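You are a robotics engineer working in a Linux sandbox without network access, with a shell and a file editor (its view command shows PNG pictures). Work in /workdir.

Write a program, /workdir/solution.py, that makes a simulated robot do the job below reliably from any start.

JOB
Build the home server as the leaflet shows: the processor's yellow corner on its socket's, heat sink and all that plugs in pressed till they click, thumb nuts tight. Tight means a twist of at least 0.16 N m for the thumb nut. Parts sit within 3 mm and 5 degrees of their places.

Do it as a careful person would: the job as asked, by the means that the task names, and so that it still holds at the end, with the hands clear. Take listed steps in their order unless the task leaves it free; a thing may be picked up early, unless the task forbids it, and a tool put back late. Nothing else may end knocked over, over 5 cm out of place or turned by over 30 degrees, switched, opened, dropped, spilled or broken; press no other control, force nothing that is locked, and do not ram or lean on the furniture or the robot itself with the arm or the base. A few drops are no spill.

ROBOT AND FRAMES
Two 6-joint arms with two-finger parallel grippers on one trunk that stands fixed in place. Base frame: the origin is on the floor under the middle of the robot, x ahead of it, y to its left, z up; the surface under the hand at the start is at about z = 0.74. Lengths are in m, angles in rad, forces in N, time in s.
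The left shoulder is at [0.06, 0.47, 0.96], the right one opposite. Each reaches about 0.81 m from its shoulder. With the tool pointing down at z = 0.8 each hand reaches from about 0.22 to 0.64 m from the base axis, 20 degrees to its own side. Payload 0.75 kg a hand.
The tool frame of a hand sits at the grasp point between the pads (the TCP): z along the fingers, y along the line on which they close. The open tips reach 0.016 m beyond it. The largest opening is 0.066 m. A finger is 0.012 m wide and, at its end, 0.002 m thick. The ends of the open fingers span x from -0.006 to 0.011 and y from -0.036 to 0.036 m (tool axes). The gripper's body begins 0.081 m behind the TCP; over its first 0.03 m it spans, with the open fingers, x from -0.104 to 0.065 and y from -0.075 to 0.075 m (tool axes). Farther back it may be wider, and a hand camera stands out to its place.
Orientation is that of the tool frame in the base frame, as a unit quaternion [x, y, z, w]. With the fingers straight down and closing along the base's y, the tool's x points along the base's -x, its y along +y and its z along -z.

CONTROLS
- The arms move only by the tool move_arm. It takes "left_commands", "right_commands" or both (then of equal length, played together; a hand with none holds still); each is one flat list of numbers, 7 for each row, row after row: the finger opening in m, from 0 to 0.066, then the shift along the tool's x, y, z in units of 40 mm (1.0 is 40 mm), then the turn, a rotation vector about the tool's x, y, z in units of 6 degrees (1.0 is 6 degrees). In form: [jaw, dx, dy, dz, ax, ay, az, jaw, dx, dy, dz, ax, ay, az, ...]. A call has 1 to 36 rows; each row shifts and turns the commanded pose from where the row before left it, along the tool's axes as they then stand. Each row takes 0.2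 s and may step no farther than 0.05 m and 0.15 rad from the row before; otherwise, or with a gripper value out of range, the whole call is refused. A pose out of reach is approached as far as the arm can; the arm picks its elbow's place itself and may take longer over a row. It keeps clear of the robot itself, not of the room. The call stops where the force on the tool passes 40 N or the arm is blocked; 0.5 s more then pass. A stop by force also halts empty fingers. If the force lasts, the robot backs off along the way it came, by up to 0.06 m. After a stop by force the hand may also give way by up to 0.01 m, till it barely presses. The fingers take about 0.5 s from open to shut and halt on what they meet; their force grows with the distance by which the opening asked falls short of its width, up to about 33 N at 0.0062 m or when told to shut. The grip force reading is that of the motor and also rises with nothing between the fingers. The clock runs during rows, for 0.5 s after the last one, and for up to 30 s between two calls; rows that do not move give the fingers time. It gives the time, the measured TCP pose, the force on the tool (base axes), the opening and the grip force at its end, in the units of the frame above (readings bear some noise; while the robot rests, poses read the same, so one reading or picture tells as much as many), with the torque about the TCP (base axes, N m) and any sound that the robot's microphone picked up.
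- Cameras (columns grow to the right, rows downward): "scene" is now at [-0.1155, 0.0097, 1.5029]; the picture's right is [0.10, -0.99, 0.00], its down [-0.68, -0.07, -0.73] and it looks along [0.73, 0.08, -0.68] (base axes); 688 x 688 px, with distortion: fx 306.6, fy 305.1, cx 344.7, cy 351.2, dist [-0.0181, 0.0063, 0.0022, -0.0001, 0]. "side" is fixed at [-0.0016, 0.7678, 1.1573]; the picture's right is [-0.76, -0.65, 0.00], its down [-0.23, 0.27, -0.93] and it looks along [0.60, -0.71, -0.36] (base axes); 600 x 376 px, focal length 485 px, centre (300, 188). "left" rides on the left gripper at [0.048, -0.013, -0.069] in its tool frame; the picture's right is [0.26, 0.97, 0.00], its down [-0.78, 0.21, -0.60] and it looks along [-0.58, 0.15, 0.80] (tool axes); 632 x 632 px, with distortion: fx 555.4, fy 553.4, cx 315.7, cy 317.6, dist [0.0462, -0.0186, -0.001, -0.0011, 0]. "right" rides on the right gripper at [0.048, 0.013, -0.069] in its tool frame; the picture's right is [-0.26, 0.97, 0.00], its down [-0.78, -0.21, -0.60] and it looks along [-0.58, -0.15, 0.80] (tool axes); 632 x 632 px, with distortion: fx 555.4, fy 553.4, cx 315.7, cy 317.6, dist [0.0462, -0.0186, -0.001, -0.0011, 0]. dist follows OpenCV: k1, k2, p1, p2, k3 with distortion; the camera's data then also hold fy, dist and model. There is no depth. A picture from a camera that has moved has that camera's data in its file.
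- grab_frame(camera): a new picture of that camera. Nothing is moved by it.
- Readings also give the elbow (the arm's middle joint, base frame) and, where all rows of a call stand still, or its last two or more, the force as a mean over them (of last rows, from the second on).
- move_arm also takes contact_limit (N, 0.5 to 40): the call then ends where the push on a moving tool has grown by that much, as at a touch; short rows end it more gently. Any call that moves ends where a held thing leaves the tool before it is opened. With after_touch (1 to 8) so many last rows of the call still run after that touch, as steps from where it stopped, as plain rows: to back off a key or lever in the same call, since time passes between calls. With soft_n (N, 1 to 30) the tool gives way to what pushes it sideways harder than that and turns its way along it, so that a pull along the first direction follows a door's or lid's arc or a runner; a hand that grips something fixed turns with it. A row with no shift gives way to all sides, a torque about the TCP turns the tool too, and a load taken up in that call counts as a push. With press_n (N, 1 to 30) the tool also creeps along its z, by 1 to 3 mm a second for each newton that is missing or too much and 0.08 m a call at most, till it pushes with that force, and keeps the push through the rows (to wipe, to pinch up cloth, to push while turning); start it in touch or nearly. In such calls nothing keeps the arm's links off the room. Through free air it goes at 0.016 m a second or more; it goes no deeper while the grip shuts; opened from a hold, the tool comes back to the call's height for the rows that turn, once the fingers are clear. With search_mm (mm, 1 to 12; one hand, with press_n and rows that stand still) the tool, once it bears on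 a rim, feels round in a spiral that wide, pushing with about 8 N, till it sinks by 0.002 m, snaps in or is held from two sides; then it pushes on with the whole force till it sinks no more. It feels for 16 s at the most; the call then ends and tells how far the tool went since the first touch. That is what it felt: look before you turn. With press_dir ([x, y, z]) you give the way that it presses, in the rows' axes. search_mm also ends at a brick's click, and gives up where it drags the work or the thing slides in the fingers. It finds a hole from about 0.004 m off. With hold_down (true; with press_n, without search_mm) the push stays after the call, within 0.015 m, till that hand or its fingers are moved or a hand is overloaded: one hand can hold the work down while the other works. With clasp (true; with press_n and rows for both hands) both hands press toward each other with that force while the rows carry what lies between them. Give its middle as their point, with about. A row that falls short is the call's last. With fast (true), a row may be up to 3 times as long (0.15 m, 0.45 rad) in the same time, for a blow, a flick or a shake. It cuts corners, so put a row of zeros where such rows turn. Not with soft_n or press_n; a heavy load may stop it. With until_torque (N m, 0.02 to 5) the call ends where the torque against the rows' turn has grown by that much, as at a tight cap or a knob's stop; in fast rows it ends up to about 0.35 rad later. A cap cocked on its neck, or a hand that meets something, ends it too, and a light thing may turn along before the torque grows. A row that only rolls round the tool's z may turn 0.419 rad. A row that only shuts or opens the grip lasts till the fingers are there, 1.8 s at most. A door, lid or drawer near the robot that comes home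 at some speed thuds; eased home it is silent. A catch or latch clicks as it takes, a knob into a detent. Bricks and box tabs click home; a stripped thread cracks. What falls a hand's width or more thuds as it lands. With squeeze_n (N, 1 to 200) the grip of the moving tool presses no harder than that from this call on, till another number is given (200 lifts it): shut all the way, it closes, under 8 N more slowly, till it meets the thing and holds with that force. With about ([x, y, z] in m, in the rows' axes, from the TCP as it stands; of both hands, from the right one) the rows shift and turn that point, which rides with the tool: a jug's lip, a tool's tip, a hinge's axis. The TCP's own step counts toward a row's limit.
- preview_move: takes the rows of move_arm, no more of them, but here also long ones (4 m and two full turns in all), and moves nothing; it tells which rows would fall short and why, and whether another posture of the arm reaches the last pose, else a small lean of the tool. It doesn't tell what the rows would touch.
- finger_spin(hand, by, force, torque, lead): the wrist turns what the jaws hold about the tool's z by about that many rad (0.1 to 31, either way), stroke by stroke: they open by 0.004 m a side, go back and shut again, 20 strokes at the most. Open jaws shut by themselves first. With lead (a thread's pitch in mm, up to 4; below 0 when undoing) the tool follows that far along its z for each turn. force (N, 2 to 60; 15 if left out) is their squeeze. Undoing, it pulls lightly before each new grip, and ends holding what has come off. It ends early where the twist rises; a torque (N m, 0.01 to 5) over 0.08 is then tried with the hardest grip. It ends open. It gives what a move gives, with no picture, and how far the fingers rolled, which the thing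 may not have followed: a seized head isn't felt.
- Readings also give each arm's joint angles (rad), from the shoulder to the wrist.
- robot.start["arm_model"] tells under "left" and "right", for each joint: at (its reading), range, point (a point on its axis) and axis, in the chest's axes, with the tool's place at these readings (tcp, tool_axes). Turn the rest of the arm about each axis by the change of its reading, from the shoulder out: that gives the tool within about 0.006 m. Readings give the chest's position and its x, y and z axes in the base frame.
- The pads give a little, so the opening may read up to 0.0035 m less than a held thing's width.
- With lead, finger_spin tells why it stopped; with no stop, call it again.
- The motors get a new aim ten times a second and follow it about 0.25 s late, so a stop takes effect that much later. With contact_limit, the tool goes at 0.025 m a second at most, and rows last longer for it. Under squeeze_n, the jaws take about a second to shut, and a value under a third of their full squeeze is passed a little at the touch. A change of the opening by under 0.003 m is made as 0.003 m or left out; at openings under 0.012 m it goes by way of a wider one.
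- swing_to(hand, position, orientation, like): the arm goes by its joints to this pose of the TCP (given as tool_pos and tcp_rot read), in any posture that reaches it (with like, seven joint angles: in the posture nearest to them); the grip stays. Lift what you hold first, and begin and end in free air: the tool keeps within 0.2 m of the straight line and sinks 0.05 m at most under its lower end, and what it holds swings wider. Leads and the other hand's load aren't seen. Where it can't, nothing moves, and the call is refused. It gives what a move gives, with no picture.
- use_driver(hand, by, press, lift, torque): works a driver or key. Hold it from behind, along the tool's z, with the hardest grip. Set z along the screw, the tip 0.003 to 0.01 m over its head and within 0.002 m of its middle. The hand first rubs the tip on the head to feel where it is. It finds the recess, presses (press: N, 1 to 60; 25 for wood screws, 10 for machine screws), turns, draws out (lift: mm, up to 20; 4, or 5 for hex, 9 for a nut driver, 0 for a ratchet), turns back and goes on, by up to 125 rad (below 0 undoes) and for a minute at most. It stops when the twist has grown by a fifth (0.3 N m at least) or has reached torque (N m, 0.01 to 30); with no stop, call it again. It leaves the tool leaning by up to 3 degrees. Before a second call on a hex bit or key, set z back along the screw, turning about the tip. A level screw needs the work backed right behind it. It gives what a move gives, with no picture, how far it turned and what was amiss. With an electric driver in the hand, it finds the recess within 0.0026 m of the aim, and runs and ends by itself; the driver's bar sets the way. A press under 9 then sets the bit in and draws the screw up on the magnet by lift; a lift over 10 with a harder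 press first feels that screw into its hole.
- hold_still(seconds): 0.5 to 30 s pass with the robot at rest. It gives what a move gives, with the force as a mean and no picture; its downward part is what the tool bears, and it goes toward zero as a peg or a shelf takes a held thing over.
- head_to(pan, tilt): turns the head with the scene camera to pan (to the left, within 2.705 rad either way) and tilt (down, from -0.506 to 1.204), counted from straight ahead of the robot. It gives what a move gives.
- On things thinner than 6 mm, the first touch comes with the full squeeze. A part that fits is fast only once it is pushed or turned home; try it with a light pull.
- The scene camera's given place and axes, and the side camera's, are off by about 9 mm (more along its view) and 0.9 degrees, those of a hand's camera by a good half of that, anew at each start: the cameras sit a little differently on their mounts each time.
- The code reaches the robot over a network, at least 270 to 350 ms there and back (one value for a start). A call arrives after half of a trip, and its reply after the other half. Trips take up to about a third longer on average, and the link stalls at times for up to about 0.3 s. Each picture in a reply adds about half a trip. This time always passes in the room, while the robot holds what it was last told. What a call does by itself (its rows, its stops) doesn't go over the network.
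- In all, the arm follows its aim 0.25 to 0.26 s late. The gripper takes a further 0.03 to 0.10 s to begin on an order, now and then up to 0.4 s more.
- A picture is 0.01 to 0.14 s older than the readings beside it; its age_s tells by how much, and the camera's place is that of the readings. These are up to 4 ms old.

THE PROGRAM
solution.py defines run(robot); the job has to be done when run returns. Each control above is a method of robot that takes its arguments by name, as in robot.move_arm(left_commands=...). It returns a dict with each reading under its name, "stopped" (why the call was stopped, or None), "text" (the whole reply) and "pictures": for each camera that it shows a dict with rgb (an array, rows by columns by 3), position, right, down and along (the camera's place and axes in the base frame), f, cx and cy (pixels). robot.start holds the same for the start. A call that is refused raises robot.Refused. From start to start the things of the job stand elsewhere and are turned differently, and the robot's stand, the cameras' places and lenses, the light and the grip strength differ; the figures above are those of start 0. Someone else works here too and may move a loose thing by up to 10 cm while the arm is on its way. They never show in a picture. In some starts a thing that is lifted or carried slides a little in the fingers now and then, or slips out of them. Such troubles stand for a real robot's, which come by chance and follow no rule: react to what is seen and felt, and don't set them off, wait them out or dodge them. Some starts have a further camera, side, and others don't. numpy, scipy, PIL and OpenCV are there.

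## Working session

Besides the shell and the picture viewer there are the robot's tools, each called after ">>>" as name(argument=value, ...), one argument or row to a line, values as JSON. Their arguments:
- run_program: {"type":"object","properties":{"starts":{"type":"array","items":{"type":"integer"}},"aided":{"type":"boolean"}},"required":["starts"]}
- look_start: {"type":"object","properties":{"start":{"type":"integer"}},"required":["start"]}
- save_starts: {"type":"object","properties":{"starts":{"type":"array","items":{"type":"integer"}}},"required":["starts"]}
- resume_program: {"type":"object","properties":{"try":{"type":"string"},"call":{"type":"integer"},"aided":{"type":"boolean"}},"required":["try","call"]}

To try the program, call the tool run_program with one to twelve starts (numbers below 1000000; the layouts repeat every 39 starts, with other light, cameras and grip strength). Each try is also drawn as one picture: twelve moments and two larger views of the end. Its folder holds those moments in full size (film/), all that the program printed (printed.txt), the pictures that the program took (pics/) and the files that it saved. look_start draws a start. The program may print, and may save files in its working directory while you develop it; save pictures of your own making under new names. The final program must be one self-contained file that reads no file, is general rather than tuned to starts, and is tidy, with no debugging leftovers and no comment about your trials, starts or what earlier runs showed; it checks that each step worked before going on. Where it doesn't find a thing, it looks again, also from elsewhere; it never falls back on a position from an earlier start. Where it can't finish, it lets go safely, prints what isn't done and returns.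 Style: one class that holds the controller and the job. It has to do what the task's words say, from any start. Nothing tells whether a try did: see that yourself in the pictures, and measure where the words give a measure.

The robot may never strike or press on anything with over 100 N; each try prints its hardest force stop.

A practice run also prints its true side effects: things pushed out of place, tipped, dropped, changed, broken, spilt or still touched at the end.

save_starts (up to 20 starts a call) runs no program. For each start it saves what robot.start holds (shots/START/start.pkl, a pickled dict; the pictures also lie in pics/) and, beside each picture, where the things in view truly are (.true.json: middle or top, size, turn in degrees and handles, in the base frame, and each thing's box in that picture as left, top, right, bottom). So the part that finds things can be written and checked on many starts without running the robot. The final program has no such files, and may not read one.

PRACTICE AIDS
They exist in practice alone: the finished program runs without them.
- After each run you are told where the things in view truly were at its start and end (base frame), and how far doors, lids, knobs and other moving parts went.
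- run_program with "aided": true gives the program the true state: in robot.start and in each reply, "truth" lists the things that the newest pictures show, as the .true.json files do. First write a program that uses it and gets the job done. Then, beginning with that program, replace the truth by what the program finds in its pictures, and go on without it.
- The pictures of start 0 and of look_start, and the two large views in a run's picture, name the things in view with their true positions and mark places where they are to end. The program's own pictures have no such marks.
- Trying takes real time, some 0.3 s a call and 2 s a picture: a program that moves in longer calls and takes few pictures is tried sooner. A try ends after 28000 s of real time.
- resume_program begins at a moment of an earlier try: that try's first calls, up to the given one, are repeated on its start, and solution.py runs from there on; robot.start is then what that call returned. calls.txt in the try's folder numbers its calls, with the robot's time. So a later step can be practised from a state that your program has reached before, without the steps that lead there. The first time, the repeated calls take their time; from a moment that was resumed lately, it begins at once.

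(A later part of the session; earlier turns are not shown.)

```bash
cd /workdir && cat src/55_stage.py; cat devtail.py; cat build.py; cat pr.sh
```

```text
    # ------------------------------------------------------------ finding the things

    def overview(self):
        """Finds the chassis and the two trays beside it in a picture from the head; gives that picture."""
        for attempt, (pan, tilt) in enumerate(((0, 0), (0, 0.85), (0.2, 0.7), (-0.2, 0.95))):
            for side in SIDES:
                self.park(side, 0.36 + 0.05 * attempt)
            if attempt:
                self.call("head_to", pan=pan, tilt=tilt)
            for name in ("scene camera", "chassis", *TRAYS):
                self.value.pop(name, None)
                self.parent[name] = None
            pic = self.look("scene")
            if self.hunt(pic, "chassis", lying(0.47, 0, 0), 0.22) and all(
                    self.hunt(pic, tray, lying(0.47, self.where("chassis")[1, 3] + aside, 0), 0.2)
                    for tray, aside in zip(TRAYS, (0.28, -0.28))):
                return pic
        raise Trouble("the chassis and its trays are not in sight")

    def near_edge(self, pic):
        """Where the bright table top begins in front of the robot."""
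        ahead, aside = np.arange(0.15, 0.5, 0.002), np.arange(-0.4, 0.4, 0.01)
        points = np.stack(np.broadcast_arrays(ahead[:, None], aside, TABLE_Z), -1)
        uv = pixels(pic, carry(inv(self.where(pic["camera"])), points)).astype(np.float32)
        blue = np.percentile(cv2.remap(smooth(pic, 1.0), uv, None, cv2.INTER_LINEAR)[..., 2], 70, axis=1)
        return ahead[np.argmax(blue > 0.75 * blue.max())]

    def survey(self):
        """Finds the things and the table's edge, and lets each hand learn its errors by looking at them."""
        self.parent.update({name: part["on"] for name, part in PARTS.items()})
        self.nested = set(PARTS) - {"clear cover"}
        pic = self.overview()
        for name, part in PARTS.items():
            self.believe(name, spot(part["home"]), spread_of((0.4, 0.4, 0.2, 0.2, 0.2, 0.4)), part["on"])
        for side, tray, inward in zip(SIDES, TRAYS, (-DEG, DEG)):
            for distance, heading, tilt in ((0.34, 20, 0), (0.25, -80, 0), (0.25, 110, 0), (0.25, 30, 35)):
                if self.vantage(side, self.where(tray)[:3, 3] + 0.03 * UP, distance, heading * inward, tilt * DEG):
                    self.locate(self.look(side), tray)
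            self.find(side, "chassis")
            self.learn_friction(side)
            self.park(side)
        self.find("right", "clear cover")
        self.table_edge = self.near_edge(pic)
        self.home = {name: self.where(name) for name in ("chassis", *TRAYS)}

    def find(self, side, name):
        """Looks for a thing from above, and from other sides if need be, till it is found."""
        place, support, kind = self.where(name)[:3, 3], self.parent[name], kind_of(name)
        outward = place - self.chain[side]["point"][1]
        distance, least = {"chassis": (0.33, 0.4), "cover": (0.38, 0.62)}.get(kind, (0.27, 0.4))
        doubts = [spread_of((s, s, 0, 0, 0, s / 2)) for s in (0.5, 6)]
        for turn, tilt in ((0, 0), (60, 10), (-60, 10)):
            if self.vantage(side, place + 0.02 * UP, distance, np.arctan2(*outward[1::-1]) + turn * DEG, tilt * DEG):
                pic = self.look(side)
                if support:
                    self.locate(pic, support, 0.3)
                share = self.see(pic, name, doubts, least)
                if share > 0.65 or self.hunt(pic, name, self.where(name), 0.14, max(share + 0.1, 0.5)) or share:
                    return
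        raise Trouble(f"the {name} is not to be found")

    # ------------------------------------------------------------ sliding the chassis and the trays

    def holds_on(self, side, name, path, opening):
        """The ways for a hand to hold a thing: how many poses of its path each can follow, a merit, and the grip."""
        riders = [part for part in PARTS if self.parent[part] == name]
        room, passing = (self.clearance(side, points[points[:, 2] > TABLE_Z + 0.015], opening)
                         for points in (self.obstacles(), self.obstacles(ignore=[name, *riders])))
        options = []
        for grip, cost in handles_of(name):
            eases = []
            for pose in path:
                angles = self.solve(side, pose @ grip)
                if angles is None or ease_of(self.chain[side], angles) < 0.15:
                    break
                eases.append(ease_of(self.chain[side], angles))
            approach = [path[0] @ grip @ frame((0, 0, -back)) for back in (0, 0.025, 0.05)]
            merit = self.merit(side, approach, room) if eases else 0
            if merit > 0:
                count = next((k for k in range(len(eases)) if passing(path[k] @ grip) < 0.004), len(eases))
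                options.append((count, merit + min(eases) - cost, grip))
        return options

    def choose_holds(self, sides, name, path, opening):
        """Grips for one hand, or for two that keep apart, and how many poses of the path they can follow."""
        hand = hand_blocks("left", opening)
        boxes, points = bounds(hand), skin(hand, 15)
        teams = itertools.product(*(self.holds_on(side, name, path, opening) for side in sides))
        for team in sorted(teams, key=lambda team: (-min(hold[0] for hold in team), -sum(hold[1] for hold in team))):
            count, grips = min(hold[0] for hold in team), [hold[2] for hold in team]
            if count < min(3, len(path)):
                break
            spans = [(pose @ grips[0] - pose @ grips[-1])[1, 3] for pose in path[:count]]
            left, right = path[0] @ grips[0], path[0] @ grips[-1]
            if len(sides) == 1 or (min(spans) > 0.1 and room_around(boxes, left, carry(right, points)) >= 0.03):
                return count, dict(zip(sides, grips))
        raise Trouble(f"the {name} cannot be taken hold of")

    def haul(self, sides, path):
        """Leads what the hands hold along a path, learning on the way how hard each must pull; ends at a snag."""
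        grips = {side: inv(path[0]) @ self.where(side) for side in sides}
        pulls = {side: np.zeros(3) for side in sides}
        for k, pose in enumerate(path[1:] + path[-1:] * 4, 2):
            postures = {side: self.solve(side, pose @ grips[side]) for side in sides}
            if any(angles is None for angles in postures.values()):
                return
            aims = {side: [self.aims_for(side, [postures[side]])[0] + self.strain(side, PINCH, pulls[side])]
                    for side in sides}
            if self.play(aims, step=0.007, still=0)["stopped"] or min(self.gap[side] for side in sides) < 0.001:
                return
            misses = {side: (carry(pose @ grips[side], PINCH) - carry(self.where(side), PINCH))[:2] for side in sides}
            worst = max(norm(miss) for miss in misses.values())
            if (k >= len(path) and worst < 0.004) or worst > 0.032:
                return
            for side, miss in misses.items():
                give = jacobian(self.chain[side], self.true_angles(side))[:2]
                more = 0.8 * np.linalg.solve(give / STIFFNESS @ give.T, miss)
                pull = pulls[side][:2] + more * min(1, 6 / max(norm(more), 1))
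                pulls[side][:2] = pull * min(1, 20 / max(norm(pull), 1))

    def footing(self, sides):
        """A level frame that goes along with what these hands hold."""
        tools = [self.where(side) for side in sides]
        points = np.array([carry(tool, PINCH) for tool in tools])
        across = points[0] - points[1] if len(sides) == 2 else tools[0][:3, 1]
        return lying(*points.mean(0)[:2], np.arctan2(across[1], across[0]))

    def shove(self, name, *goals):
        """Slides the chassis with both hands, or a tray with one, by way of these poses."""
        sides = SIDES if name == "chassis" else (SIDES[TRAYS.index(name)],)
        path = [self.where(name)]
        for start, goal in itertools.pairwise((path[0], *goals)):
            span = apart(goal, start)
            count = int((norm(span[:2]) + 0.13 * abs(span[5])) / 0.018) + 1
            path += [between(start, goal, k / count) for k in range(1, count + 1)]
        opening = 0.032 if name == "chassis" else 0.014
        for side in SIDES:
            self.park(side)
        count, grips = self.choose_holds(sides, name, path, opening)
        for side in sides:
            self.reach_for(side, name, grips[side], opening)
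        for side in sides:
            self.set_jaw(side, 0)
        before = inv(self.footing(sides)) @ self.where(name)
        self.haul(sides, path[:count])
        for side in sides:
            self.relax(side)
        self.value[name] = self.footing(sides) @ before
        self.loosen(name, spread_of((3, 3, 0, 0, 0, 1.5)))
        for side in sides:
            self.set_jaw(side, opening)
            self.back_off(side)
        for side in sides[::-1]:
            self.park(side)
        self.locate(self.look("scene"), name, 0.3)

    def slide(self, name, goal, within, turn=np.pi):
        """Shoves a thing till it is within this distance and turn of goal."""
        for _ in range(5):
            miss = apart(goal, self.where(name))
            if norm(miss[:2]) < within and abs(miss[5]) < turn:
                return
            self.shove(name, goal)
        raise Trouble(f"the {name} does not slide into place")

    def make_room(self, low, high):
        """Slides the trays outward till the table is clear from y = low to y = high."""
        for name, sign, limit in zip(TRAYS, (1, -1), (high, low)):
            for _ in range(3):
                tray = self.where(name)
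                need = sign * (limit - inner_rim(tray, sign))
                if need < 0.006:
                    break
                way = [shifted(tray, (0, sign * (need + 0.006), 0))]
                if name == "cover tray":
                    self.straighten_cover()
                    if self.home[name][1, 3] - way[0][1, 3] > 0.02:
                        # Out at the table's end the tray only passes along the front, clear of what stands behind.
                        nearer = (min(0, self.table_edge + 0.1 - tray[0, 3]), 0, 0)
                        way = [shifted(tray, nearer), shifted(way[0], nearer)]
                self.shove(name, *way)

    def straighten_cover(self):
        """Lays a cover that hangs over its tray's rim back in the middle."""
        name, home = "clear cover", spot(PARTS["clear cover"]["home"])
        off = untwist(inv(home) @ self.value[name])
        if self.parent[name] == "cover tray" and norm(off[:2]) + 0.1 * abs(wrap(off[5], np.pi)) > 0.018:
            self.park("left")
            self.fetch("right", name, "cover tray", home)
            self.set_down("right", name)

    def spare_reach(self, name, chassis):
        """How much farther off a part's seat could be for its hand, with the chassis at this pose."""
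        kind = kind_of(name)
        place = carry(chassis, np.array(PARTS[name]["seat"]) * MM * (kind in REACH))
        return REACH.get(kind, 0.556) - norm((place - self.chain[hand_for(name)]["point"][1])[:2])

    def work_place(self, names, ahead, margin):
        """The pose for the chassis at which the first of these parts, and most after it, are in reach."""
        def worth(place):
            spares = [self.spare_reach(name, place) for name in names]
            served = len(list(itertools.takewhile(lambda spare: spare >= margin, spares)))
            return served, min(spares[0], margin), -abs(place[1, 3] - self.home["chassis"][1, 3])

        height = self.where("chassis")[2, 3]
        return max((lying(ahead, y, -np.pi / 2, height) for y in np.arange(-0.1, 0.14, 0.003)), key=worth)

    def turn_chassis(self, work):
        """Turns the chassis round, well back from the table's edge and clear of the trays."""
        aside = max(inner_rim(self.where("cover tray"), -1) + 0.158, work[1, 3] - 0.035)
        pivot = (max(0.4, self.table_edge + 0.15), aside, work[2, 3])
        self.make_room(min(work[1, 3] - 0.124, aside - 0.158), max(work[1, 3] + 0.124, aside + 0.158))
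        self.slide("chassis", frame(pivot, self.where("chassis")[:3, :3]), 0.012)
        self.slide("chassis", frame(pivot, work[:3, :3]), 0.03, 15 * DEG)

    def stage(self, names):
        """Stands the chassis square on the table where the first of these parts is in reach."""
        ahead = max(0.365, self.table_edge + 0.1)
        for attempt in range(6):
            chassis = self.where("chassis")
            askew, beyond = abs(wrap(yaw_of(chassis) + np.pi / 2)), chassis[0, 3] - ahead
            if askew < 7 * DEG and -0.015 < beyond < 0.025 and self.spare_reach(names[0], chassis) > 0:
                return
            work = self.work_place(names, ahead, 0.008 + 0.003 * attempt)
            if askew > 22 * DEG:
                self.turn_chassis(work)
            self.make_room(work[1, 3] - 0.124, work[1, 3] + 0.124)
            self.shove("chassis", work)
        raise Trouble("the chassis does not slide into place")

    def tidy_up(self):
        """Slides the trays back to where they stood, with the server between them."""
        astray = [name for name in TRAYS if norm(apart(self.home[name], self.where(name))[:2]) > 0.03]
        rims = [inner_rim(self.home[name], sign) for name, sign in zip(TRAYS, (1, -1))]
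        chassis = self.where("chassis")
        if astray and not rims[1] + 0.11 < chassis[1, 3] < rims[0] - 0.11:
            self.slide("chassis", shifted(chassis, (0, np.mean(rims) - chassis[1, 3], 0)), 0.02)
        for name, sign, rim in zip(TRAYS, (1, -1), rims):
            if name in astray:
                short = max(0, sign * (self.where("chassis")[1, 3] - rim) + 0.124)
                goal, tray = shifted(self.home[name], (0, sign * short, 0)), self.where(name)
                self.shove(name, shifted(goal, (tray[0, 3] - goal[0, 3], 0, 0)), goal)
                self.slide(name, goal, 0.018, 15 * DEG)
import pickle, time, sys, traceback
sys.path.insert(0,'/workdir')
np.set_printoptions(suppress=True,precision=1,linewidth=200)
def mm(v): return np.array2string(np.asarray(v)/UNITS[:len(v)],precision=1,floatmode='fixed').replace('\n','')
LOG=open('dev.txt','w',buffering=1)
_print=print
def print(*a,**k):
    _print(*a,file=LOG)
    if k.get('loud',True): _print(*a)
class Spy:
    def __init__(s,r): s.r=r; s.start=r.start; s.Refused=r.Refused; s.n=0; s.truth=r.start.get('truth'); s.log=[]; s.t=0; s.spent={}
    def __getattr__(s,k):
        f=getattr(s.r,k)
        def g(**a):
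            s.n+=1; t0=time.time(); r=f(**a); s.spent[k]=s.spent.get(k,0)+time.time()-t0
            if r.get('truth'): s.truth=r['truth']
            if 't' in r: s.t=r['t']
            s.last={x:y for x,y in r.items() if x not in('pictures','truth')}
            s.log.append((k,a,s.last))
            if r.get('stopped'): print('   !call',s.n,k,r['stopped'][:130],loud='torque' not in r['stopped'])
            if r.get('heard'): print('   !heard',s.n,str(r['heard'])[:100],loud='snap' not in str(r['heard']))
            return r
        return g
class Dev(ServerBuilder):
    keep=True
    def __init__(s,robot):
        s.np=0; s.t0=time.time(); s.pic=None
        if 'RESUME' in globals() and robot.start['t']>1:
            s.robot=Spy(robot); st,n,s.robot.start=pickle.load(open(RESUME,'rb')); s.__dict__.update(st); s.robot.n=n; s.cache={}; s.note(robot.start)
        else: super().__init__(Spy(robot))
    def mark(s,tag=''):
        pickle.dump((s.state(),s.robot.n,{k:v for k,v in s.robot.start.items() if k!='pictures'}),open('c%03d.pkl'%s.robot.n,'wb')); s.say('MARK',tag)
    def say(s,*a,loud=False): print('[%d t%.0f r%.0f]'%(s.robot.n,s.robot.t,time.time()-s.t0),*a,loud=loud)
    def state(s): return {k:v for k,v in s.__dict__.items() if k not in('robot','cache','pic','t0','stand_')}
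    def look(s,camera):
        pic=super().look(camera); s.np+=1; pic['n']=s.np
        pic['show']=(255*(pic['rgb']/255.)**0.65).astype(np.uint8)
        if s.keep:
            st=s.state(); st['cov']=st['cov'].astype(np.float32); st.pop('stand')
            pickle.dump(({**{k:v for k,v in pic.items() if k not in('show','rgb','hidden')},'jpg':cv2.imencode('.jpg',pic['rgb'],[1,97])[1],'hid':cv2.imencode('.png',pic['hidden'])[1] if 'hidden' in pic else None},st,s.robot.truth),open('p%03d.pkl'%s.np,'wb'))
        cv2.imwrite('o%03d.jpg'%s.np,pic['show'][:,:,::-1],[1,80])
        return pic
    def match(s,pic,name,extra=0.0):
        f=super().match(pic,name,extra)
        s.say(' pic',pic['n'],pic['camera'][:5],name,'share %.2f count %d'%(f['share'],f['count']),'move',mm(f['move']))
        return f
    def accept(s,f):
        super().accept(f); pic=s.pic
        if 'edges' in f:
            for (u,v),h in zip(pixels(pic,carry(f['pose'],f['edges']['points'])),f['hit']): cv2.circle(pic['show'],(int(u*16),int(v*16)),12,(0,255,255) if h>0.4 else (255,0,0),-1,cv2.LINE_AA,4)
            cv2.imwrite('o%03d.jpg'%pic['n'],pic['show'][:,:,::-1],[1,80])
    def see(s,pic,*a,**k): s.pic=pic; return super().see(pic,*a,**k)
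    def hunt(s,pic,name,*a,**k):
        s.pic=pic; old=s.where(name) if name in s.value else None; r=super().hunt(pic,name,*a,**k)
        s.say('HUNT',pic['n'],name,r,mm(apart(s.where(name),old)) if r and old is not None else '',loud=bool(r and old is not None and norm(apart(s.where(name),old)[:2])>0.012)); return r
    def settle(s,side,goal,*a,**k):
        n=s.robot.n; e=apart(goal,s.where(side)); r=super().settle(side,goal,*a,**k)
        s.say(' settle',s.robot.n-n,mm(e),'->',mm(apart(goal,s.where(side))))
        return r
    def bear(s,side,pose,point,force,**k):
        r=super().bear(side,pose,point,force,**k); force=force[0]
        s.say(' bear',np.asarray(force),'F',np.array(r.get(side+'_mean force')),s.rel(s.held[side]) if s.held[side] else mm(apart(s.where(side),pose)),'gap %.1f'%(s.gap[side]*1e3))
        return r
    def route(s,*a):
        r=super().route(*a)
        if r[0]>0.2: s.say(' TRAVEL risk %.2f'%r[0])
        return r
    def strain(s,side,point,force):
        if point is PINCH: s.say('  haul',side,'pull',force[:2],'F',s.force[side],'gap %.1f'%(s.gap[side]*1e3),'at',mm(carry(s.where(side),PINCH)))
        return super().strain(side,point,force)
    def choose_holds(s,sides,name,path,o):
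        c,g=super().choose_holds(sides,name,path,o); s.say('HOLD',name,c,'of',len(path),*['%s %s tilt %.0f'%(x,mm(T[:3,3]),np.arccos(-T[2,2])/DEG) for x,T in g.items()],'goal',mm(path[-1][:2,3]),'%.1f'%(yaw_of(path[-1])/DEG)); return c,g
    def choose_grip(s,side,name,place):
        r=super().choose_grip(side,name,place); s.say('GRIP',side,name,'merit %.2f'%r[0],mm(r[1][:3,3]),'tilt %.0f'%(np.arccos(-r[1][2,2])/DEG)); return r
    def shove(s,name,*goal):
        s.mark('shove '+name); super().shove(name,*goal); s.pos(name)
    def install(s,names):
        s.mark('install '+names[0]); super().install(names); s.tr(names[0])
    def tidy_up(s): s.mark('tidy'); super().tidy_up()
    def regroup(s,name): s.say('REGROUP',name,loud=True); s.mark('regroup'); super().regroup(name)
    def survey(s):
        if not s.home: super().survey()
        s.say('edge %.3f'%s.table_edge); s.pos('chassis','parts tray','cover tray','clear cover'); s.calib()
    def sits(s,camera,name):
        r=super().sits(camera,name); s.say('SITS',name,r,s.rel(name)); return r
    def screw_down(s,side,name): s.mark('screw '+name); super().screw_down(side,name)
    def roll(s,side,opening,angle,*a,**k):
        r=super().roll(side,opening,angle,*a,**k)
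        s.say(' roll jaw %.0f to %.2f q6 %.3f Mz %.2f gap %.1f'%(opening*1e3,angle,s.angles[side][5],r[side+'_moment'][2],s.gap[side]*1e3),'stop' if r['stopped'] else ''); return r
    def twist_of(s,side,name,a):
        r=super().twist_of(side,name,a); s.say('TWIST %.2f'%r,name); return r
    def pos(s,*names):
        for n in names: T=s.where(n); s.say('POS',n,mm(T[:3,3]),'yaw %.1f tilt %.1f'%(yaw_of(T)/DEG,np.arccos(min(T[2,2],1))/DEG))
    def calib(s):
        for side in SIDES:
            sd=np.sqrt(np.diag(s.cov)); s.say(side,'joints',s.value[side+' joints']/DEG,'sd',np.round(sd[s.index[side+' joints']]/DEG,2).tolist(),'eye',mm(s.value[side+' camera'][:3,3]))
    def rel(s,name): return mm(untwist(inv(s.goal_of(name))@s.where(name)))
    def tr(s,name):
        T=s.robot.truth or []; ch=[t for t in T if t['name']=='server chassis']
        for t in T:
            if t['name'] in name and ch: s.say('   truth',t['name'],t['yaw'],t['tilt'],'in chassis',mm(carry(inv(lying(*ch[0]['centre'][:2],ch[0]['yaw']*DEG)),t['centre'])))
    def end(s): pickle.dump(s.robot.log,open('log.pkl','wb')); s.say('end',{k:int(v) for k,v in s.robot.spent.items()},'cpu %.0f'%time.process_time(),loud=True)
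def run(robot):
    print(time.ctime(),loud=False); d=Dev(robot)
    try: experiment(d)
    except Exception: print(traceback.format_exc())
    d.end()
import sys,glob
s=''.join(open(f).read() for f in sorted(glob.glob('/workdir/src/*.py')))
open('/workdir/core.py','w').write(s)
if len(sys.argv)>1 and sys.argv[1]!='final':
    s+='\n\n'+open('/workdir/devtail.py').read()+'\n\n'+open('/workdir/'+sys.argv[1]).read()
if len(sys.argv)>2: s+='\nRESUME=%r\n'%glob.glob('/workdir/runs/%03d_start%s/c%03d.pkl'%(int(sys.argv[2]),sys.argv[3],int(sys.argv[4])))[0]
if len(sys.argv)>1: open('/workdir/solution.py','w').write(s); compile(s,'solution.py','exec')
#!/bin/bash
# pr.sh RUN START [from-pattern] [exclude-pattern]
d=/workdir/runs/$(printf %03d $1)_start$2; f=$d/dev.txt; [ -f $f ] || f=$d/printed.txt
sed -n "/${3:-.}/,\$p" $f | grep -Ev "${4:-zzzz}" | sed 's/ sd \[[^]]*\]//; s/  */ /g; s/\[ /[/g; s/ t[0-9]* r[0-9]*\]/]/; s/ share//; s/ count / /' | cut -c1-150
```

```bash
cd /workdir && cat src/40_vision.py; cat tools.py | head -80
```

```text
# ---------------------------------------------------------------- seeing

def camera_pose(pic):
    u, _, vt = np.linalg.svd(np.c_[pic["right"], pic["down"], pic["along"]])
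    return frame(pic["position"], u @ vt)


def pixels(pic, points):
    """Where points, given in the camera's frame, show in its picture."""
    depth = np.maximum(points[..., 2], 1e-3)
    x, y = np.clip(points[..., 0] / depth, -2, 2), np.clip(points[..., 1] / depth, -2, 2)
    k1, k2, p1, p2, k3 = pic.get("dist", np.zeros(5))
    r2 = np.minimum(x * x + y * y, 2.5)
    gain = 1 + r2 * (k1 + r2 * (k2 + r2 * k3))
    u = x * gain + 2 * p1 * x * y + p2 * (r2 + 2 * x * x)
    v = y * gain + p1 * (r2 + 2 * y * y) + 2 * p2 * x * y
    return np.stack([pic["f"] * u + pic["cx"], pic.get("fy", pic["f"]) * v + pic["cy"]], -1)


def sight_lines(pic, uv):
    lens = np.array([[pic["f"], 0, pic["cx"]], [0, pic.get("fy", pic["f"]), pic["cy"]], [0, 0, 1]])
    flat = cv2.undistortPoints(np.asarray(uv, float).reshape(-1, 1, 2), lens,
                               np.asarray(pic.get("dist", np.zeros(5)), float)).reshape(-1, 2)
    return np.c_[flat, np.ones(len(flat))]


def finger_mask(pic, eye, gap):
    """Is 1 where the fingers show in a hand's picture; eye is the camera's pose in the tool's frame."""
    mask = np.zeros(pic["rgb"].shape[:2], np.uint8)
    for sign, sections in itertools.product(SIGNS, (FINGER[:2], FINGER[1:])):
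        corners = [(x, sign * (gap / MM / 2 + t), z) for z, *sizes in sections for x in sizes[:2] for t in sizes[2:]]
        corners = carry(inv(eye), np.array(corners) * MM)
        share = np.linspace(0, 1, 9)[:, None, None, None]
        points = (corners[:, None] * share + corners * (1 - share)).reshape(-1, 3)
        points = points[points[:, 2] > 0.003]
        cv2.fillConvexPoly(mask, cv2.convexHull(pixels(pic, points).astype(np.int32)), 1)
    return mask


def solid(blocks, spacing=2.5):
    """A rigid model of boxes and upright rods, with points along the edges that are to be matched."""
    low, high = bounds(blocks)
    model = {"low": low, "high": high, "round": np.array([b["round"] for b in blocks]),
             "colour": np.array([b["colour"] for b in blocks], float),
             "trust": np.array([b["trust"] for b in blocks], float), "shade": np.array([b["shade"] for b in blocks]),
             "spacing": spacing}
    size = (model["high"] - model["low"]) / MM
    which, share, along = [], [], []
    for k in np.flatnonzero(model["trust"] > 0):
        if model["round"][k]:
            count = max(10, int(np.pi * size[k, 0] / spacing))
            a = np.arange(count) * 2 * np.pi / count
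            for level in (0, 1):
                which.append(np.full(count, k))
                share.append(np.c_[0.5 + 0.5 * np.cos(a), 0.5 + 0.5 * np.sin(a), np.full(count, level)])
                along.append(np.c_[-np.sin(a), np.cos(a), np.zeros(count)])
            continue
        for axis in range(3):
            count = int(size[k, axis] / spacing / (1 + size[k, axis] / 150) + 0.4)
            for corner in ((0, 0), (0, 1), (1, 0), (1, 1)) if count else ():
                row = np.insert(np.tile(np.array(corner, float), (count, 1)), axis,
                                (np.arange(count) + 0.5) / count, 1)
                which.append(np.full(count, k))
                share.append(row)
                along.append(np.tile(np.eye(3)[axis], (count, 1)))
    model["edges"] = [np.concatenate(part) for part in (which, share, along)] if which else None
    return model


def trace(scene, lines):
    """Depth and colour of what the sight lines meet first; scene lists (model, its pose in the camera)."""
    depth = np.full(len(lines), np.inf)
    colour = np.tile(np.array(TABLE, float), (len(lines), 1))
    for model, pose in scene:
        eye = inv(pose)[:3, 3].astype(np.float32)
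        way = (lines @ pose[:3, :3]).astype(np.float32)
        way[np.abs(way) < 1e-7] = 1e-7
        ends = (np.stack([model["low"].min(0), model["high"].max(0)])[:, None] - eye) / way
        some = np.flatnonzero(ends.min(0).max(1) < ends.max(0).min(1))
        if not len(some):
            continue
        way = way[some]
        low, high = (model["low"] - eye).astype(np.float32), (model["high"] - eye).astype(np.float32)
        enter, leave = [], []
        for axis in range(3):
            a, b = low[:, axis] / way[:, axis, None], high[:, axis] / way[:, axis, None]
            enter.append(np.minimum(a, b))
            leave.append(np.maximum(a, b))
        side_in, side_out = np.maximum(enter[0], enter[1]), np.minimum(leave[0], leave[1])
        rods = model["round"]
        if rods.any():
            middle, radius = (low[rods, :2] + high[rods, :2]) / 2, (high[rods, 0] - low[rods, 0]) / 2
            square = (way[:, :2] ** 2).sum(1)[:, None]
            miss = way[:, :1] * middle[:, 1] - way[:, 1:2] * middle[:, 0]
            room = radius ** 2 * square - miss ** 2
            half, nearest = np.sqrt(np.maximum(room, 0)) / square, way[:, :2] @ middle.T / square
            side_in[:, rods], side_out[:, rods] = np.where(room > 0, nearest - half, np.inf), nearest + half
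        first = np.maximum(side_in, enter[2])
        first[(first >= np.minimum(side_out, leave[2])) | (first < 0.005)] = np.inf
        k = first.argmin(1)
        rows = np.arange(len(k))
        front = first[rows, k] < depth[some]
        from_above = (enter[2][rows, k] >= side_in[rows, k]) & (way[:, 2] < 0)
        depth[some[front]] = first[rows, k][front]
        paint = model["colour"][k] * np.where(from_above, 1.0, model["shade"][k])[:, None]
        colour[some[front]] = np.where(paint < 1, paint * colour[some], paint)[front]
    return depth, colour


def outline(pic, model, pose, others=(), most=900):
    """The model's edge points that should show, each with its normal and the colour step across it."""
    which, share, along = model["edges"]
    eye = inv(pose)[:3, 3]
    for k in np.flatnonzero(model["round"] & (model["trust"] > 0)):
        size = model["high"][k] - model["low"][k]
        count = int(size[2] / MM / model["spacing"] / 1.5)
        away = eye[:2] - (model["low"][k, :2] + size[:2] / 2)
        if count and norm(away) > size[0]:
            for side in (-1, 1):
                a = np.arctan2(away[1], away[0]) + side * np.arccos(size[0] / 2 / norm(away))
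                rim = np.tile([0.5 + 0.5 * np.cos(a), 0.5 + 0.5 * np.sin(a)], (count, 1))
                which = np.r_[which, np.full(count, k)]
                share = np.r_[share, np.c_[rim, (np.arange(count) + 0.5) / count]]
                along = np.r_[along, np.tile([0.0, 0.0, 1.0], (count, 1))]
    points = model["low"][which] + share * (model["high"] - model["low"])[which]
    seen = carry(pose, points)
    uv = pixels(pic, seen)
    height, width = pic["rgb"].shape[:2]
    keep = (seen[:, 2] > 0.02) & (uv > 4).all(1) & (uv[:, 0] < width - 5) & (uv[:, 1] < height - 5)
    if "hidden" in pic:
        at = np.clip(uv.astype(int), 0, [width - 1, height - 1])
        keep &= pic["hidden"][at[:, 1], at[:, 0]] == 0
    keep = np.flatnonzero(keep)
    if len(keep) > 3 * most:
        keep = keep[np.random.default_rng(0).permutation(len(keep))[:3 * most]]
    which, share, points, seen, uv = which[keep], share[keep], points[keep], seen[keep], uv[keep]
    step = pixels(pic, seen + 1e-4 * along[keep] @ pose[:3, :3].T) - uv
    normal = np.c_[step[:, 1], -step[:, 0]] / np.maximum(np.linalg.norm(step, axis=1), 1e-9)[:, None]
    line, aside = seen / seen[:, 2:], np.c_[normal / pic["f"], np.zeros(len(uv))]
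    scene = [*others, (model, pose)]
    depth, colour = trace(scene, np.r_[line - 1.3 * aside, line + 1.3 * aside])
    depth, colour = depth.reshape(2, -1), colour.reshape(2, -1, 3)
    gap = (depth - seen[:, 2]) / seen[:, 2]
    change = colour[1] - colour[0]
    shiny = np.isnan(change[:, 0])
    strength = np.where(shiny, 60, np.linalg.norm(np.nan_to_num(change), axis=1))
    free = trace(scene, line)[0] > seen[:, 2] * 0.994
    good = np.flatnonzero(free & (gap.min(0) > -0.03) & (np.abs(gap).min(0) < 0.05) & (strength > 15))
    weight = model["trust"][which] * np.minimum(strength / 60, 1) * np.where(share[:, 2] == 1, 1, 0.5)
    return {"points": points[good], "normal": normal[good], "uv": uv[good], "shiny": shiny[good],
            "change": np.nan_to_num(change[good]) / strength[good, None], "weight": weight[good],
            "line": 27 * which[good] + ((share[good] > 0.01).astype(int) + (share[good] > 0.99)) @ [9, 3, 1]}


def smooth(pic, blur):
    """The picture, blurred and brought to a common brightness."""
    key = ("smooth", blur)
    if key not in pic:
        image = cv2.GaussianBlur(pic["rgb"].astype(np.float32), (0, 0), blur)
        pic[key] = image * (170 / max(float(np.percentile(image[::8, ::8], 92)), 40))
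    return pic[key]


def edge_response(steps, edges):
    """How well colour steps (edges by places by 3) agree with those that the model expects."""
    size = np.linalg.norm(steps, axis=-1)
    agree = (steps * edges["change"][:, None]).sum(-1)
    agree = agree - 0.4 * np.sqrt(np.maximum(size ** 2 - agree ** 2, 0))
    return np.maximum(np.where(edges["shiny"][:, None], 0.8 * size, agree), 0)


def candidates(pic, edges, reach, blur):
    """Offsets along each normal at which the picture has a fitting edge, and their worth (0 to 1)."""
    ticks = np.arange(-reach - 2, reach + 3, dtype=np.float32)
    at = (edges["uv"][:, None] + ticks[None, :, None] * edges["normal"][:, None]).astype(np.float32)
    tangent = (edges["normal"][:, None, ::-1] * [1, -1]).astype(np.float32)
    image = smooth(pic, blur)
    values = sum(cv2.remap(image, at + k * tangent, None, cv2.INTER_LINEAR, borderMode=cv2.BORDER_REPLICATE)
                 for k in (-1.5, 0, 1.5)) / 3
    response = edge_response((values[:, 2:] - values[:, :-2]) / 2, edges)
    before, here, after = response[:, :-2], response[:, 1:-1], response[:, 2:]
    peak = (here > before) & (here >= after)
    offset = ticks[2:-2] + np.where(peak, (after - before) / np.maximum(4 * here - 2 * before - 2 * after, 1e-6), 0)
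    return offset, peak * here ** 2 / (here ** 2 + (4.0 / max(blur, 1)) ** 2)


def pixel_rates(pic, pose, edges):
    """How far each edge point moves along its normal for a small twist of the model in its own frame."""
    seen = carry(pose, edges["points"])
    n = edges["normal"] * pic["f"] / seen[:, 2:]
    push = np.c_[n, -(n * seen[:, :2]).sum(1) / seen[:, 2]] @ pose[:3, :3]
    return np.c_[push, np.cross(edges["points"], push)]


def fit(pic, model, guess, doubt, others=(), reaches=(8, 4, 2), start=None):
    """Draws a model onto the picture's edges, from start or from the guess, whose errors have the covariance doubt.

    The points of one edge share that edge's error, so a long edge counts little more than a short one.
    Gives the pose in the camera, the information that the picture holds on it, and the share of edges found."""
    pose, belief = guess if start is None else start, np.linalg.inv(doubt)
    found = {"pose": pose, "info": np.zeros((6, 6)), "share": 0.0, "count": 0}
    for reach in reaches:
        edges = outline(pic, model, pose, others)
        if len(edges["uv"]) < 8:
            return found
        offset, worth = candidates(pic, edges, reach + 1, 0.8 if reach < 6 else 1.3)
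        rates = pixel_rates(pic, pose, edges)
        drift, move = untwist(inv(guess) @ pose), np.zeros(6)
        shared = 0.25 ** 2 + (0.15 * MM * pic["f"] / carry(pose, edges["points"])[:, 2]) ** 2
        for spread in np.geomspace(max(reach / 2, 0.7), max(reach / 6, 0.6), 6):
            near = worth * np.exp(-0.5 * ((offset - (rates @ move)[:, None]) / spread) ** 2)
            total = near.sum(1)
            aim = (near * offset).sum(1) / np.maximum(total, 1e-9)
            weight = edges["weight"] * total / (total + 0.25) / (1.5 * spread) ** 2
            weight /= 1 + shared * np.bincount(edges["line"], weight)[edges["line"]]
            info = rates.T @ (weight[:, None] * rates)
            move = np.linalg.solve(info + belief, rates.T @ (weight * aim) - belief @ drift)
        pose = pose @ twist(move)
        hit = (worth * (np.abs(offset - (rates @ move)[:, None]) < 1.2)).max(1)
        found = {"pose": pose, "info": info, "count": float(hit @ edges["weight"]), "edges": edges, "hit": hit,
                 "share": float(hit @ edges["weight"] / edges["weight"].sum())}
    return found


def gradients(pic, blur):
    key = ("gradients", blur)
    if key not in pic:
        image = smooth(pic, blur)
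        pic[key] = np.stack([cv2.Sobel(image, -1, *order, ksize=3) / 8 for order in ((1, 0), (0, 1))], 2)
    return pic[key]


def sample(edges, count):
    few = np.random.default_rng(1).permutation(len(edges["uv"]))[:count]
    return {key: value[few] for key, value in edges.items()}


def agreement(pic, edges, uv, blur):
    """The share of edges found with the edge points put at uv (edges by guesses by 2), for each guess."""
    height, width = pic["rgb"].shape[:2]
    at = np.clip(np.rint(uv).astype(np.int32), 0, [width - 1, height - 1])
    both = gradients(pic, blur)[at[..., 1], at[..., 0]]
    normal = edges["normal"].astype(np.float32)[:, None, :, None]
    across = both[:, :, 0] * normal[:, :, 0] + both[:, :, 1] * normal[:, :, 1]
    lengthwise = both[:, :, 0] * normal[:, :, 1] - both[:, :, 1] * normal[:, :, 0]
    response = np.maximum(edge_response(across, edges) - 0.7 * np.linalg.norm(lengthwise, axis=-1), 0)
    return edges["weight"] @ (response / (response + 8.0 / blur)) / edges["weight"].sum()


def seek(pic, model, pose, doubt, others=(), tries=2500, keep=3):
    """Like fit, for a guess that may be many pixels off: tries poses drawn from the doubt and fits the best."""
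    edges = outline(pic, model, pose, others)
    if len(edges["uv"]) < 8:
        return fit(pic, model, pose, doubt, others)
    random, edges = np.random.default_rng(1), sample(edges, 140)
    root = np.linalg.cholesky(doubt)
    base = pixels(pic, carry(pose, edges["points"]))
    rates = np.stack([pixels(pic, carry(pose @ twist(0.05 * column), edges["points"])) - base
                      for column in root.T], 1) / 0.05
    spread = np.sqrt((rates ** 2).sum(1).mean())
    if spread < 2.5:
        return fit(pic, model, pose, doubt, others)
    draws, shrink = random.standard_normal((tries, 6)) * 1.15, 1.0
    draws[0] = 0
    for blur in [b for b in (6.0, 3.5) if b < spread / 2.5] + [2.0]:
        score = agreement(pic, edges, base[:, None] + np.einsum("gk,ekc->egc", draws, rates), blur)
        best = draws[np.argsort(0.002 * (draws ** 2).sum(1) - score)[:25]]
        shrink = min(shrink * 0.6, 1.5 * blur / spread)
        draws = np.repeat(best, tries // 50, 0) + shrink * random.standard_normal((25 * (tries // 50), 6))
        draws[:25] = best
    starts = []
    for draw in best:
        if len(starts) < keep and all(np.abs(np.einsum("k,ekc->ec", draw - s, rates)).mean() > 2.5 for s in starts):
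            starts.append(draw)
    fits = [fit(pic, model, pose, doubt, others, (8, 3), pose @ twist(root @ draw)) for draw in starts]
    winner = max(fits, key=lambda found: found["share"])
    return fit(pic, model, pose, doubt, others, (3, 2), winner["pose"])


def scan(pic, model, camera, around, radius, swing, keep=4):
    """The likeliest poses of a thing that stands within radius of the pose around, turned by up to swing."""
    size = norm(model["high"].max(0)[:2] - model["low"].min(0)[:2]) / 2
    scale = pic["f"] / norm(carry(camera, around[:3, 3]))
    blur = round(max(size * scale / 20, radius * scale / 40, 2.5), 1)
    step = 1.4 * blur / scale
    poses = [around @ frame(axes=rot("z", yaw))
             for yaw in np.linspace(-swing, swing, 2 * int(swing * size / step / 1.3 + 1) + 1)]
    for level, count, most in ((1, int(radius / step), 8 * keep), (2, 3, keep)):
        shifts = np.array([(x, y, 0) for x, y in itertools.product(range(-count, count + 1), repeat=2)
                           if np.hypot(x, y) <= count]) @ around[:3, :3].T * step / level
        options = []
        for pose in poses:
            edges = sample(outline(pic, model, camera @ pose, most=150 * level), 130 * level)
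            if len(edges["uv"]) >= 8:
                seen = carry(camera @ pose, edges["points"])[:, None] + shifts @ camera[:3, :3].T
                score = agreement(pic, edges, pixels(pic, seen.astype(np.float32)), blur / level)
                options += [(score[k], shifted(pose, shifts[k])) for k in np.argsort(-score)[:5]]
        best = []
        for _, pose in sorted(options, key=lambda option: -option[0]):
            if len(best) < most and all(norm(apart(pose, rival) * [1, 1, 1, 0, 0, size]) > 2 * step for rival in best):
                best.append(pose)
        poses = [pose @ frame(axes=rot("z", k * 0.6 * step / size)) for pose in best for k in (-1, 0, 1)]
    return best, step


import numpy as np, cv2, json, pickle, glob, os
def load(png):
    p=json.load(open(png[:-4]+'.json'))
    p['rgb']=cv2.imread(png)[:,:,::-1].copy()
    return p
def camT(p):
    Rm=np.c_[p['right'],p['down'],p['along']]
    u,_,vt=np.linalg.svd(Rm)
    T=np.eye(4); T[:3,:3]=u@vt; T[:3,3]=p['position']; return T
def proj(p,P,T=None):
    T=camT(p) if T is None else T
    Q=(np.asarray(P,float)-T[:3,3])@T[:3,:3]
    x=Q[...,0]/Q[...,2]; y=Q[...,1]/Q[...,2]
    k1,k2,p1,p2,k3=p.get('dist',[0]*5)
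    r2=x*x+y*y; s=1+r2*(k1+r2*(k2+r2*k3))
    xd=x*s+2*p1*x*y+p2*(r2+2*x*x); yd=y*s+p1*(r2+2*y*y)+2*p2*x*y
    return np.stack([p['f']*xd+p['cx'],p.get('fy',p['f'])*yd+p['cy']],-1)
def rays(p,uv):
    K=np.array([[p['f'],0,p['cx']],[0,p.get('fy',p['f']),p['cy']],[0,0,1]])
    n=cv2.undistortPoints(np.asarray(uv,float).reshape(-1,1,2),K,np.array(p.get('dist',[0]*5),float)).reshape(-1,2)
    return np.c_[n,np.ones(len(n))]
def onplane(p,uv,z,T=None):
    T=camT(p) if T is None else T
    d=rays(p,uv)@T[:3,:3].T
    return T[:3,3]+d*((z-T[2,3])/d[:,2])[:,None]
def top(p,z,x0,x1,y0,y1,res,T=None):
    xs=np.arange(x1,x0,-res); ys=np.arange(y1,y0,-res)
    X,Y=np.meshgrid(xs,ys,indexing='ij')
    uv=proj(p,np.stack([X,Y,np.full_like(X,z)],-1),T).astype(np.float32)
    return cv2.remap(p['rgb'],uv[...,0],uv[...,1],cv2.INTER_CUBIC)
def save(name,rgb): cv2.imwrite('/workdir/v/'+name+'.png',np.ascontiguousarray(rgb[:,:,::-1]))
def grid(ims,n):
    h=max(i.shape[0] for i in ims); w=max(i.shape[1] for i in ims)
    ims=[np.pad(i,((0,h-i.shape[0]),(0,w-i.shape[1]),(0,0))) for i in ims]
    while len(ims)%n: ims.append(np.zeros_like(ims[0]))
    return np.vstack([np.hstack(ims[i:i+n]) for i in range(0,len(ims),n)])
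def rd(run): return glob.glob('/workdir/runs/%03d_start%s'%(run if isinstance(run,tuple) else (run,'*')))[0]
def ov(run,ns,k=0.7,per=3,name='a'): save(name,cv2.resize(grid([lab(cv2.imread(rd(run)+'/o%03d.jpg'%n)[:,:,::-1],n) for n in ns],per),None,fx=k,fy=k,interpolation=cv2.INTER_AREA))
def pk(run,n):
    pic,st,T=pickle.load(open(rd(run)+f'/p{n:03d}.pkl','rb'))
    if 'jpg' in pic:
        import core
        pic['rgb']=cv2.imdecode(pic['jpg'],1); st['cov']=st['cov'].astype(float); st['stand']=core.skin(core.STAND,15)
        if pic['hid'] is not None: pic['hidden']=cv2.imdecode(pic['hid'],0)
    return pic,st,T
def lab(im,t):
    im=im.copy(); cv2.putText(im,str(t),(5,22),0,0.7,(255,255,0),2); return im
def bright(im,g=0.7): return (255*(im/255.)**g).astype(np.uint8)
def crop(im,x,y,w,h,k,g=0.5):
    c=cv2.resize(bright(im[y:y+h,x:x+w],g),None,fx=k,fy=k,interpolation=cv2.INTER_CUBIC)
    for u in range((x+19)//20*20,x+w,20): cv2.putText(c,str(u),(int((u-x+.5)*k),10),0,0.35,(255,255,0)); cv2.line(c,(int((u-x+.5)*k),0),(int((u-x+.5)*k),14),(255,255,0))
    for v in range((y+19)//20*20,y+h,20): cv2.putText(c,str(v),(0,int((v-y+.5)*k)),0,0.35,(255,255,0)); cv2.line(c,(0,int((v-y+.5)*k)),(14,int((v-y+.5)*k)),(255,255,0))
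    return c
def plan(p,T,z,x0,x1,y0,y1,res=0.25,g=0.6,step=10):
    """view of plane z (mm, body frame; T = camera in body) with a mm grid"""
    xs=np.arange(x0,x1,res); ys=np.arange(y1,y0,-res)
    X,Y=np.meshgrid(xs,ys)
    uv=proj(p,np.stack([X,Y,np.full_like(X,z)],-1)/1000,T).astype(np.float32)
    im=bright(cv2.remap(p['rgb'],uv[...,0],uv[...,1],cv2.INTER_CUBIC),g)
    for x in range(int(np.ceil(x0/step))*step,int(x1),step):
        u=int(round((x-x0)/res)); cv2.putText(im,str(x),(u-8,10),0,0.33,(255,255,0))
        for y in range(int(np.ceil(y0/step))*step,int(y1),step):
            v=int(round((y1-y)/res)); cv2.drawMarker(im,(u,v),(255,0,0),0,3)
    for y in range(int(np.ceil(y0/step))*step,int(y1),step): cv2.putText(im,str(y),(0,int(round((y1-y)/res))+3),0,0.33,(255,255,0))
    return im
def restore(run,n):
    import core
    pic,st,T=pk(run,n); d=core.ServerBuilder.__new__(core.ServerBuilder); d.__dict__.update(st); d.cache={}
    return d,pic,T
def scatter(sets,title='',w=520,h=380):
    im=np.full((h,w,3),255,np.uint8); X=np.concatenate([s[0] for s in sets]); Y=np.concatenate([s[1] for s in sets])
    x0,x1,y0,y1=X.min(),X.max()+1e-9,Y.min(),Y.max()+1e-9
    px=lambda x:int(45+(x-x0)/(x1-x0)*(w-60)); py=lambda y:int(h-25-(y-y0)/(y1-y0)*(h-50))
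    for v in np.linspace(x0,x1,6): cv2.line(im,(px(v),0),(px(v),h),(220,)*3); cv2.putText(im,'%.3g'%v,(px(v)-15,h-8),0,0.4,(0,0,0))
    for v in np.linspace(y0,y1,6): cv2.line(im,(0,py(v)),(w,py(v)),(220,)*3); cv2.putText(im,'%.3g'%v,(2,py(v)),0,0.4,(0,0,0))
    for xs,ys,c in sets:
        for x,y in zip(xs,ys): cv2.circle(im,(px(x),py(y)),3,c,-1)
    cv2.putText(im,title,(w//2,15),0,0.5,(0,0,0)); return im
def overlay(p,f,g=0.6,k=1):
    import core
```

```bash
cd /workdir && ./pr.sh 41 185 "MARK install far right thumb" | head -120
```

```text
[626] MARK install far right thumb nut
[627] GRIP left far right thumb nut merit 0.84 [0.1 -0.0 20.3] tilt 16
[629] pic 132 left parts tray 0.77 90 move [-1.0 1.2 -0.4 -0.0 0.0 0.1]
[629] pic 132 left far right thumb nut 0.83 80 move [0.0 0.1 -0.0 0.0 0.0 0.0]
[631] settle 2 [-1.9 -3.6 -24.8 -0.3 0.0 0.6] -> [-0.0 -0.3 0.8 1.1 -0.3 0.0]
[633] settle 1 [-1.9 0.5 -4.3 0.3 0.3 -0.1] -> [-0.5 1.0 0.3 0.4 -0.1 0.3]
 !call 636 move_arm stopped in row 6 (left hand): the held thing left the tool; the commanded pose is now the measured one
Trouble: the left hand was stopped on its way
[636] REGROUP far right thumb nut
[636] MARK regroup
[643] pic 133 scene chassis 0.51 362 move [-0.4 -0.2 1.1 0.0 -0.0 0.1]
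[645] pic 134 left chassis 0.47 252 move [-0.4 0.4 0.3 0.0 0.1 -0.1]
[645] pic 134 left chassis 0.47 250 move [-0.4 0.4 0.3 0.0 0.0 -0.1]
[645] pic 134 left chassis 0.47 260 move [-0.1 -0.0 0.1 0.0 0.1 -0.0]
[645] pic 134 left chassis 0.06 27 move [2.7 -0.9 0.4 -0.0 0.0 0.9]
[645] pic 134 left chassis 0.06 31 move [2.5 7.9 -0.7 -0.0 -0.0 -1.3]
[645] pic 134 left chassis 0.06 27 move [-6.6 2.3 -1.5 0.0 -0.0 0.6]
[645] HUNT 134 chassis False 
[647] pic 135 left parts tray 0.68 198 move [0.1 -0.3 0.0 0.0 -0.0 -0.1]
[647] pic 135 left far right thumb nut 0.79 84 move [-10.7 -1.8 -1.7 0.0 -0.5 -0.0]
[647] MARK install far right thumb nut
[647] GRIP left far right thumb nut merit -1.18 [0.0 0.0 19.0] tilt 0
[649] pic 136 left parts tray 0.81 43 move [0.4 -0.4 -0.0 0.0 -0.0 0.1]
[649] pic 136 left far right thumb nut 0.02 1 move [-0.1 -0.2 0.5 -0.0 0.0 -0.0]
[649] pic 136 left far right thumb nut 0.04 3 move [3.9 0.8 -0.2 -0.0 -0.0 -0.0]
[651] settle 2 [1.0 0.1 -28.4 0.4 -0.2 -0.3] -> [1.1 -1.1 0.4 -0.5 -1.1 0.0]
[655] settle 3 [-0.9 1.4 -5.0 0.3 0.1 -0.0] -> [0.2 -0.2 0.2 -0.1 0.3 -0.0]
Trouble: the fingers missed the far right thumb nut
[657] REGROUP far right thumb nut
[657] MARK regroup
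[662] pic 137 scene chassis 0.52 366 move [0.1 -0.1 0.2 -0.0 -0.0 0.1]
[664] pic 138 left chassis 0.48 262 move [-0.0 -0.2 0.3 0.0 0.0 -0.0]
[664] pic 138 left chassis 0.47 253 move [-0.0 -0.1 0.3 0.0 0.0 -0.0]
[664] pic 138 left chassis 0.47 252 move [-0.0 -0.0 0.1 0.0 0.0 2.4]
[664] pic 138 left chassis 0.05 25 move [-7.8 -1.6 -0.5 0.0 -0.0 -1.8]
[664] pic 138 left chassis 0.10 42 move [17.9 3.1 -1.0 -0.0 0.0 -1.9]
[664] pic 138 left chassis 0.09 37 move [-4.4 3.7 0.0 0.0 0.0 0.4]
[664] HUNT 138 chassis False 
[666] pic 139 left parts tray 0.67 203 move [-0.2 0.1 -0.1 0.0 -0.0 -0.1]
[666] pic 139 left far right thumb nut 0.01 0 move [0.0 -0.0 0.0 0.0 0.0 0.0]
[666] pic 139 left far right thumb nut 0.75 81 move [17.3 25.1 0.2 -0.1 0.1 0.0]
[666] MARK install far right thumb nut
[666] GRIP left far right thumb nut merit -2.10 [0.0 0.0 19.0] tilt 0
Trouble: the left hand has no good grip on the far right thumb nut
[666] REGROUP far right thumb nut
[666] MARK regroup
[671] pic 140 scene chassis 0.51 364 move [0.0 0.1 0.1 -0.0 0.0 0.0]
[673] pic 141 left chassis 0.47 242 move [0.0 0.1 0.1 0.0 0.0 -0.1]
[673] pic 141 left chassis 0.46 245 move [0.0 0.1 0.2 0.0 0.0 -0.1]
[673] pic 141 left chassis 0.46 240 move [-0.0 -0.0 0.1 0.0 0.0 -0.0]
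[673] pic 141 left chassis 0.08 38 move [-4.4 -4.2 -0.4 0.0 -0.0 -0.5]
[673] pic 141 left chassis 0.08 29 move [9.0 -1.6 0.8 -0.0 0.0 -1.6]
[673] pic 141 left chassis 0.08 34 move [-13.5 -0.2 -0.4 -0.0 0.0 -3.1]
[673] HUNT 141 chassis False 
[675] pic 142 left parts tray 0.66 187 move [0.0 -0.2 -0.2 -0.0 -0.0 -0.1]
[675] pic 142 left far right thumb nut 0.73 78 move [-0.0 -0.1 0.2 0.0 0.0 0.0]
[675] MARK install far right thumb nut
[675] GRIP left far right thumb nut merit -2.05 [0.0 0.0 19.0] tilt 0
Trouble: the left hand has no good grip on the far right thumb nut
[675] REGROUP far right thumb nut
[675] MARK regroup
[680] pic 143 scene chassis 0.51 360 move [0.0 -0.2 0.1 -0.0 0.0 0.1]
[682] pic 144 left chassis 0.48 252 move [-0.1 0.1 -0.0 0.0 0.0 -0.0]
[682] pic 144 left chassis 0.48 250 move [-0.1 0.1 -0.0 0.0 0.0 -0.0]
[682] pic 144 left chassis 0.48 251 move [-0.0 0.0 -0.0 0.0 0.0 0.0]
[682] pic 144 left chassis 0.09 35 move [4.3 -5.7 -0.3 -0.0 -0.0 1.1]
[682] pic 144 left chassis 0.09 35 move [1.4 6.1 -1.9 0.0 0.0 0.7]
[682] pic 144 left chassis 0.06 32 move [-8.5 3.8 1.7 -0.0 0.0 0.4]
[682] HUNT 144 chassis False 
[684] pic 145 left parts tray 0.66 183 move [0.1 -0.1 -0.1 -0.0 -0.0 -0.0]
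[684] pic 145 left far right thumb nut 0.72 77 move [-0.0 -0.1 0.1 -0.0 0.1 0.0]
[684] MARK install far right thumb nut
[684] GRIP left far right thumb nut merit -2.04 [0.0 0.0 19.0] tilt 0
Trouble: the left hand has no good grip on the far right thumb nut
[684] REGROUP far right thumb nut
[684] MARK regroup
[689] pic 146 scene chassis 0.51 364 move [-0.1 -0.1 0.0 -0.0 0.0 0.0]
[691] pic 147 left chassis 0.49 257 move [-0.5 0.3 0.2 0.0 0.1 -0.1]
[691] pic 147 left chassis 0.49 258 move [-0.5 0.3 0.2 0.0 0.0 -0.1]
[691] pic 147 left chassis 0.49 252 move [-0.0 -0.0 0.1 0.0 0.0 0.0]
[691] pic 147 left chassis 0.09 44 move [-3.8 -6.6 0.4 -0.0 0.0 1.5]
[691] pic 147 left chassis 0.09 37 move [-3.5 3.8 -0.4 0.0 -0.0 0.5]
[691] pic 147 left chassis 0.10 42 move [8.3 6.4 -0.2 -0.0 -0.0 -4.5]
[691] HUNT 147 chassis False 
[693] pic 148 left parts tray 0.67 189 move [0.2 0.4 0.1 0.0 -0.0 -0.0]
[693] pic 148 left far right thumb nut 0.72 77 move [-0.0 0.0 -0.1 -0.0 0.0 -0.0]
[693] MARK install far right thumb nut
[693] GRIP left far right thumb nut merit -2.06 [0.0 0.0 19.0] tilt 0
Trouble: the left hand has no good grip on the far right thumb nut
[693] REGROUP far right thumb nut
[693] MARK regroup
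[698] pic 149 scene chassis 0.51 364 move [0.1 -0.0 0.1 -0.0 0.0 0.1]
[700] pic 150 left chassis 0.47 259 move [0.3 -0.0 0.1 0.0 -0.0 0.0]
[700] pic 150 left chassis 0.47 259 move [0.3 -0.0 0.1 0.0 0.0 0.0]
[700] pic 150 left chassis 0.47 259 move [-0.0 -0.0 0.0 0.0 0.0 0.0]
[700] pic 150 left chassis 0.10 40 move [-1.7 -6.7 -0.3 -0.0 -0.0 -1.1]
[700] pic 150 left chassis 0.08 34 move [-1.0 -1.2 0.4 -0.0 0.0 -0.6]
[700] pic 150 left chassis 0.09 33 move [-0.7 2.1 1.4 -0.0 0.0 1.7]
[700] HUNT 150 chassis False 
[702] pic 151 left parts tray 0.65 184 move [0.4 0.1 0.1 0.0 -0.1 0.0]
[702] pic 151 left far right thumb nut 0.72 77 move [-0.0 -0.0 0.1 0.0 0.1 -0.0]
[702] MARK install far right thumb nut
[702] GRIP left far right thumb nut merit -2.05 [0.0 0.0 19.0] tilt 0
Trouble: the left hand has no good grip on the far right thumb nut
Stopped: the far right thumb nut could not be fitted. Not done: far right thumb nut, near right thumb nut, near left thumb nut, far left thumb nut.
[706] end {'move_arm': 692, 'grab_frame': 176} cpu 247
```

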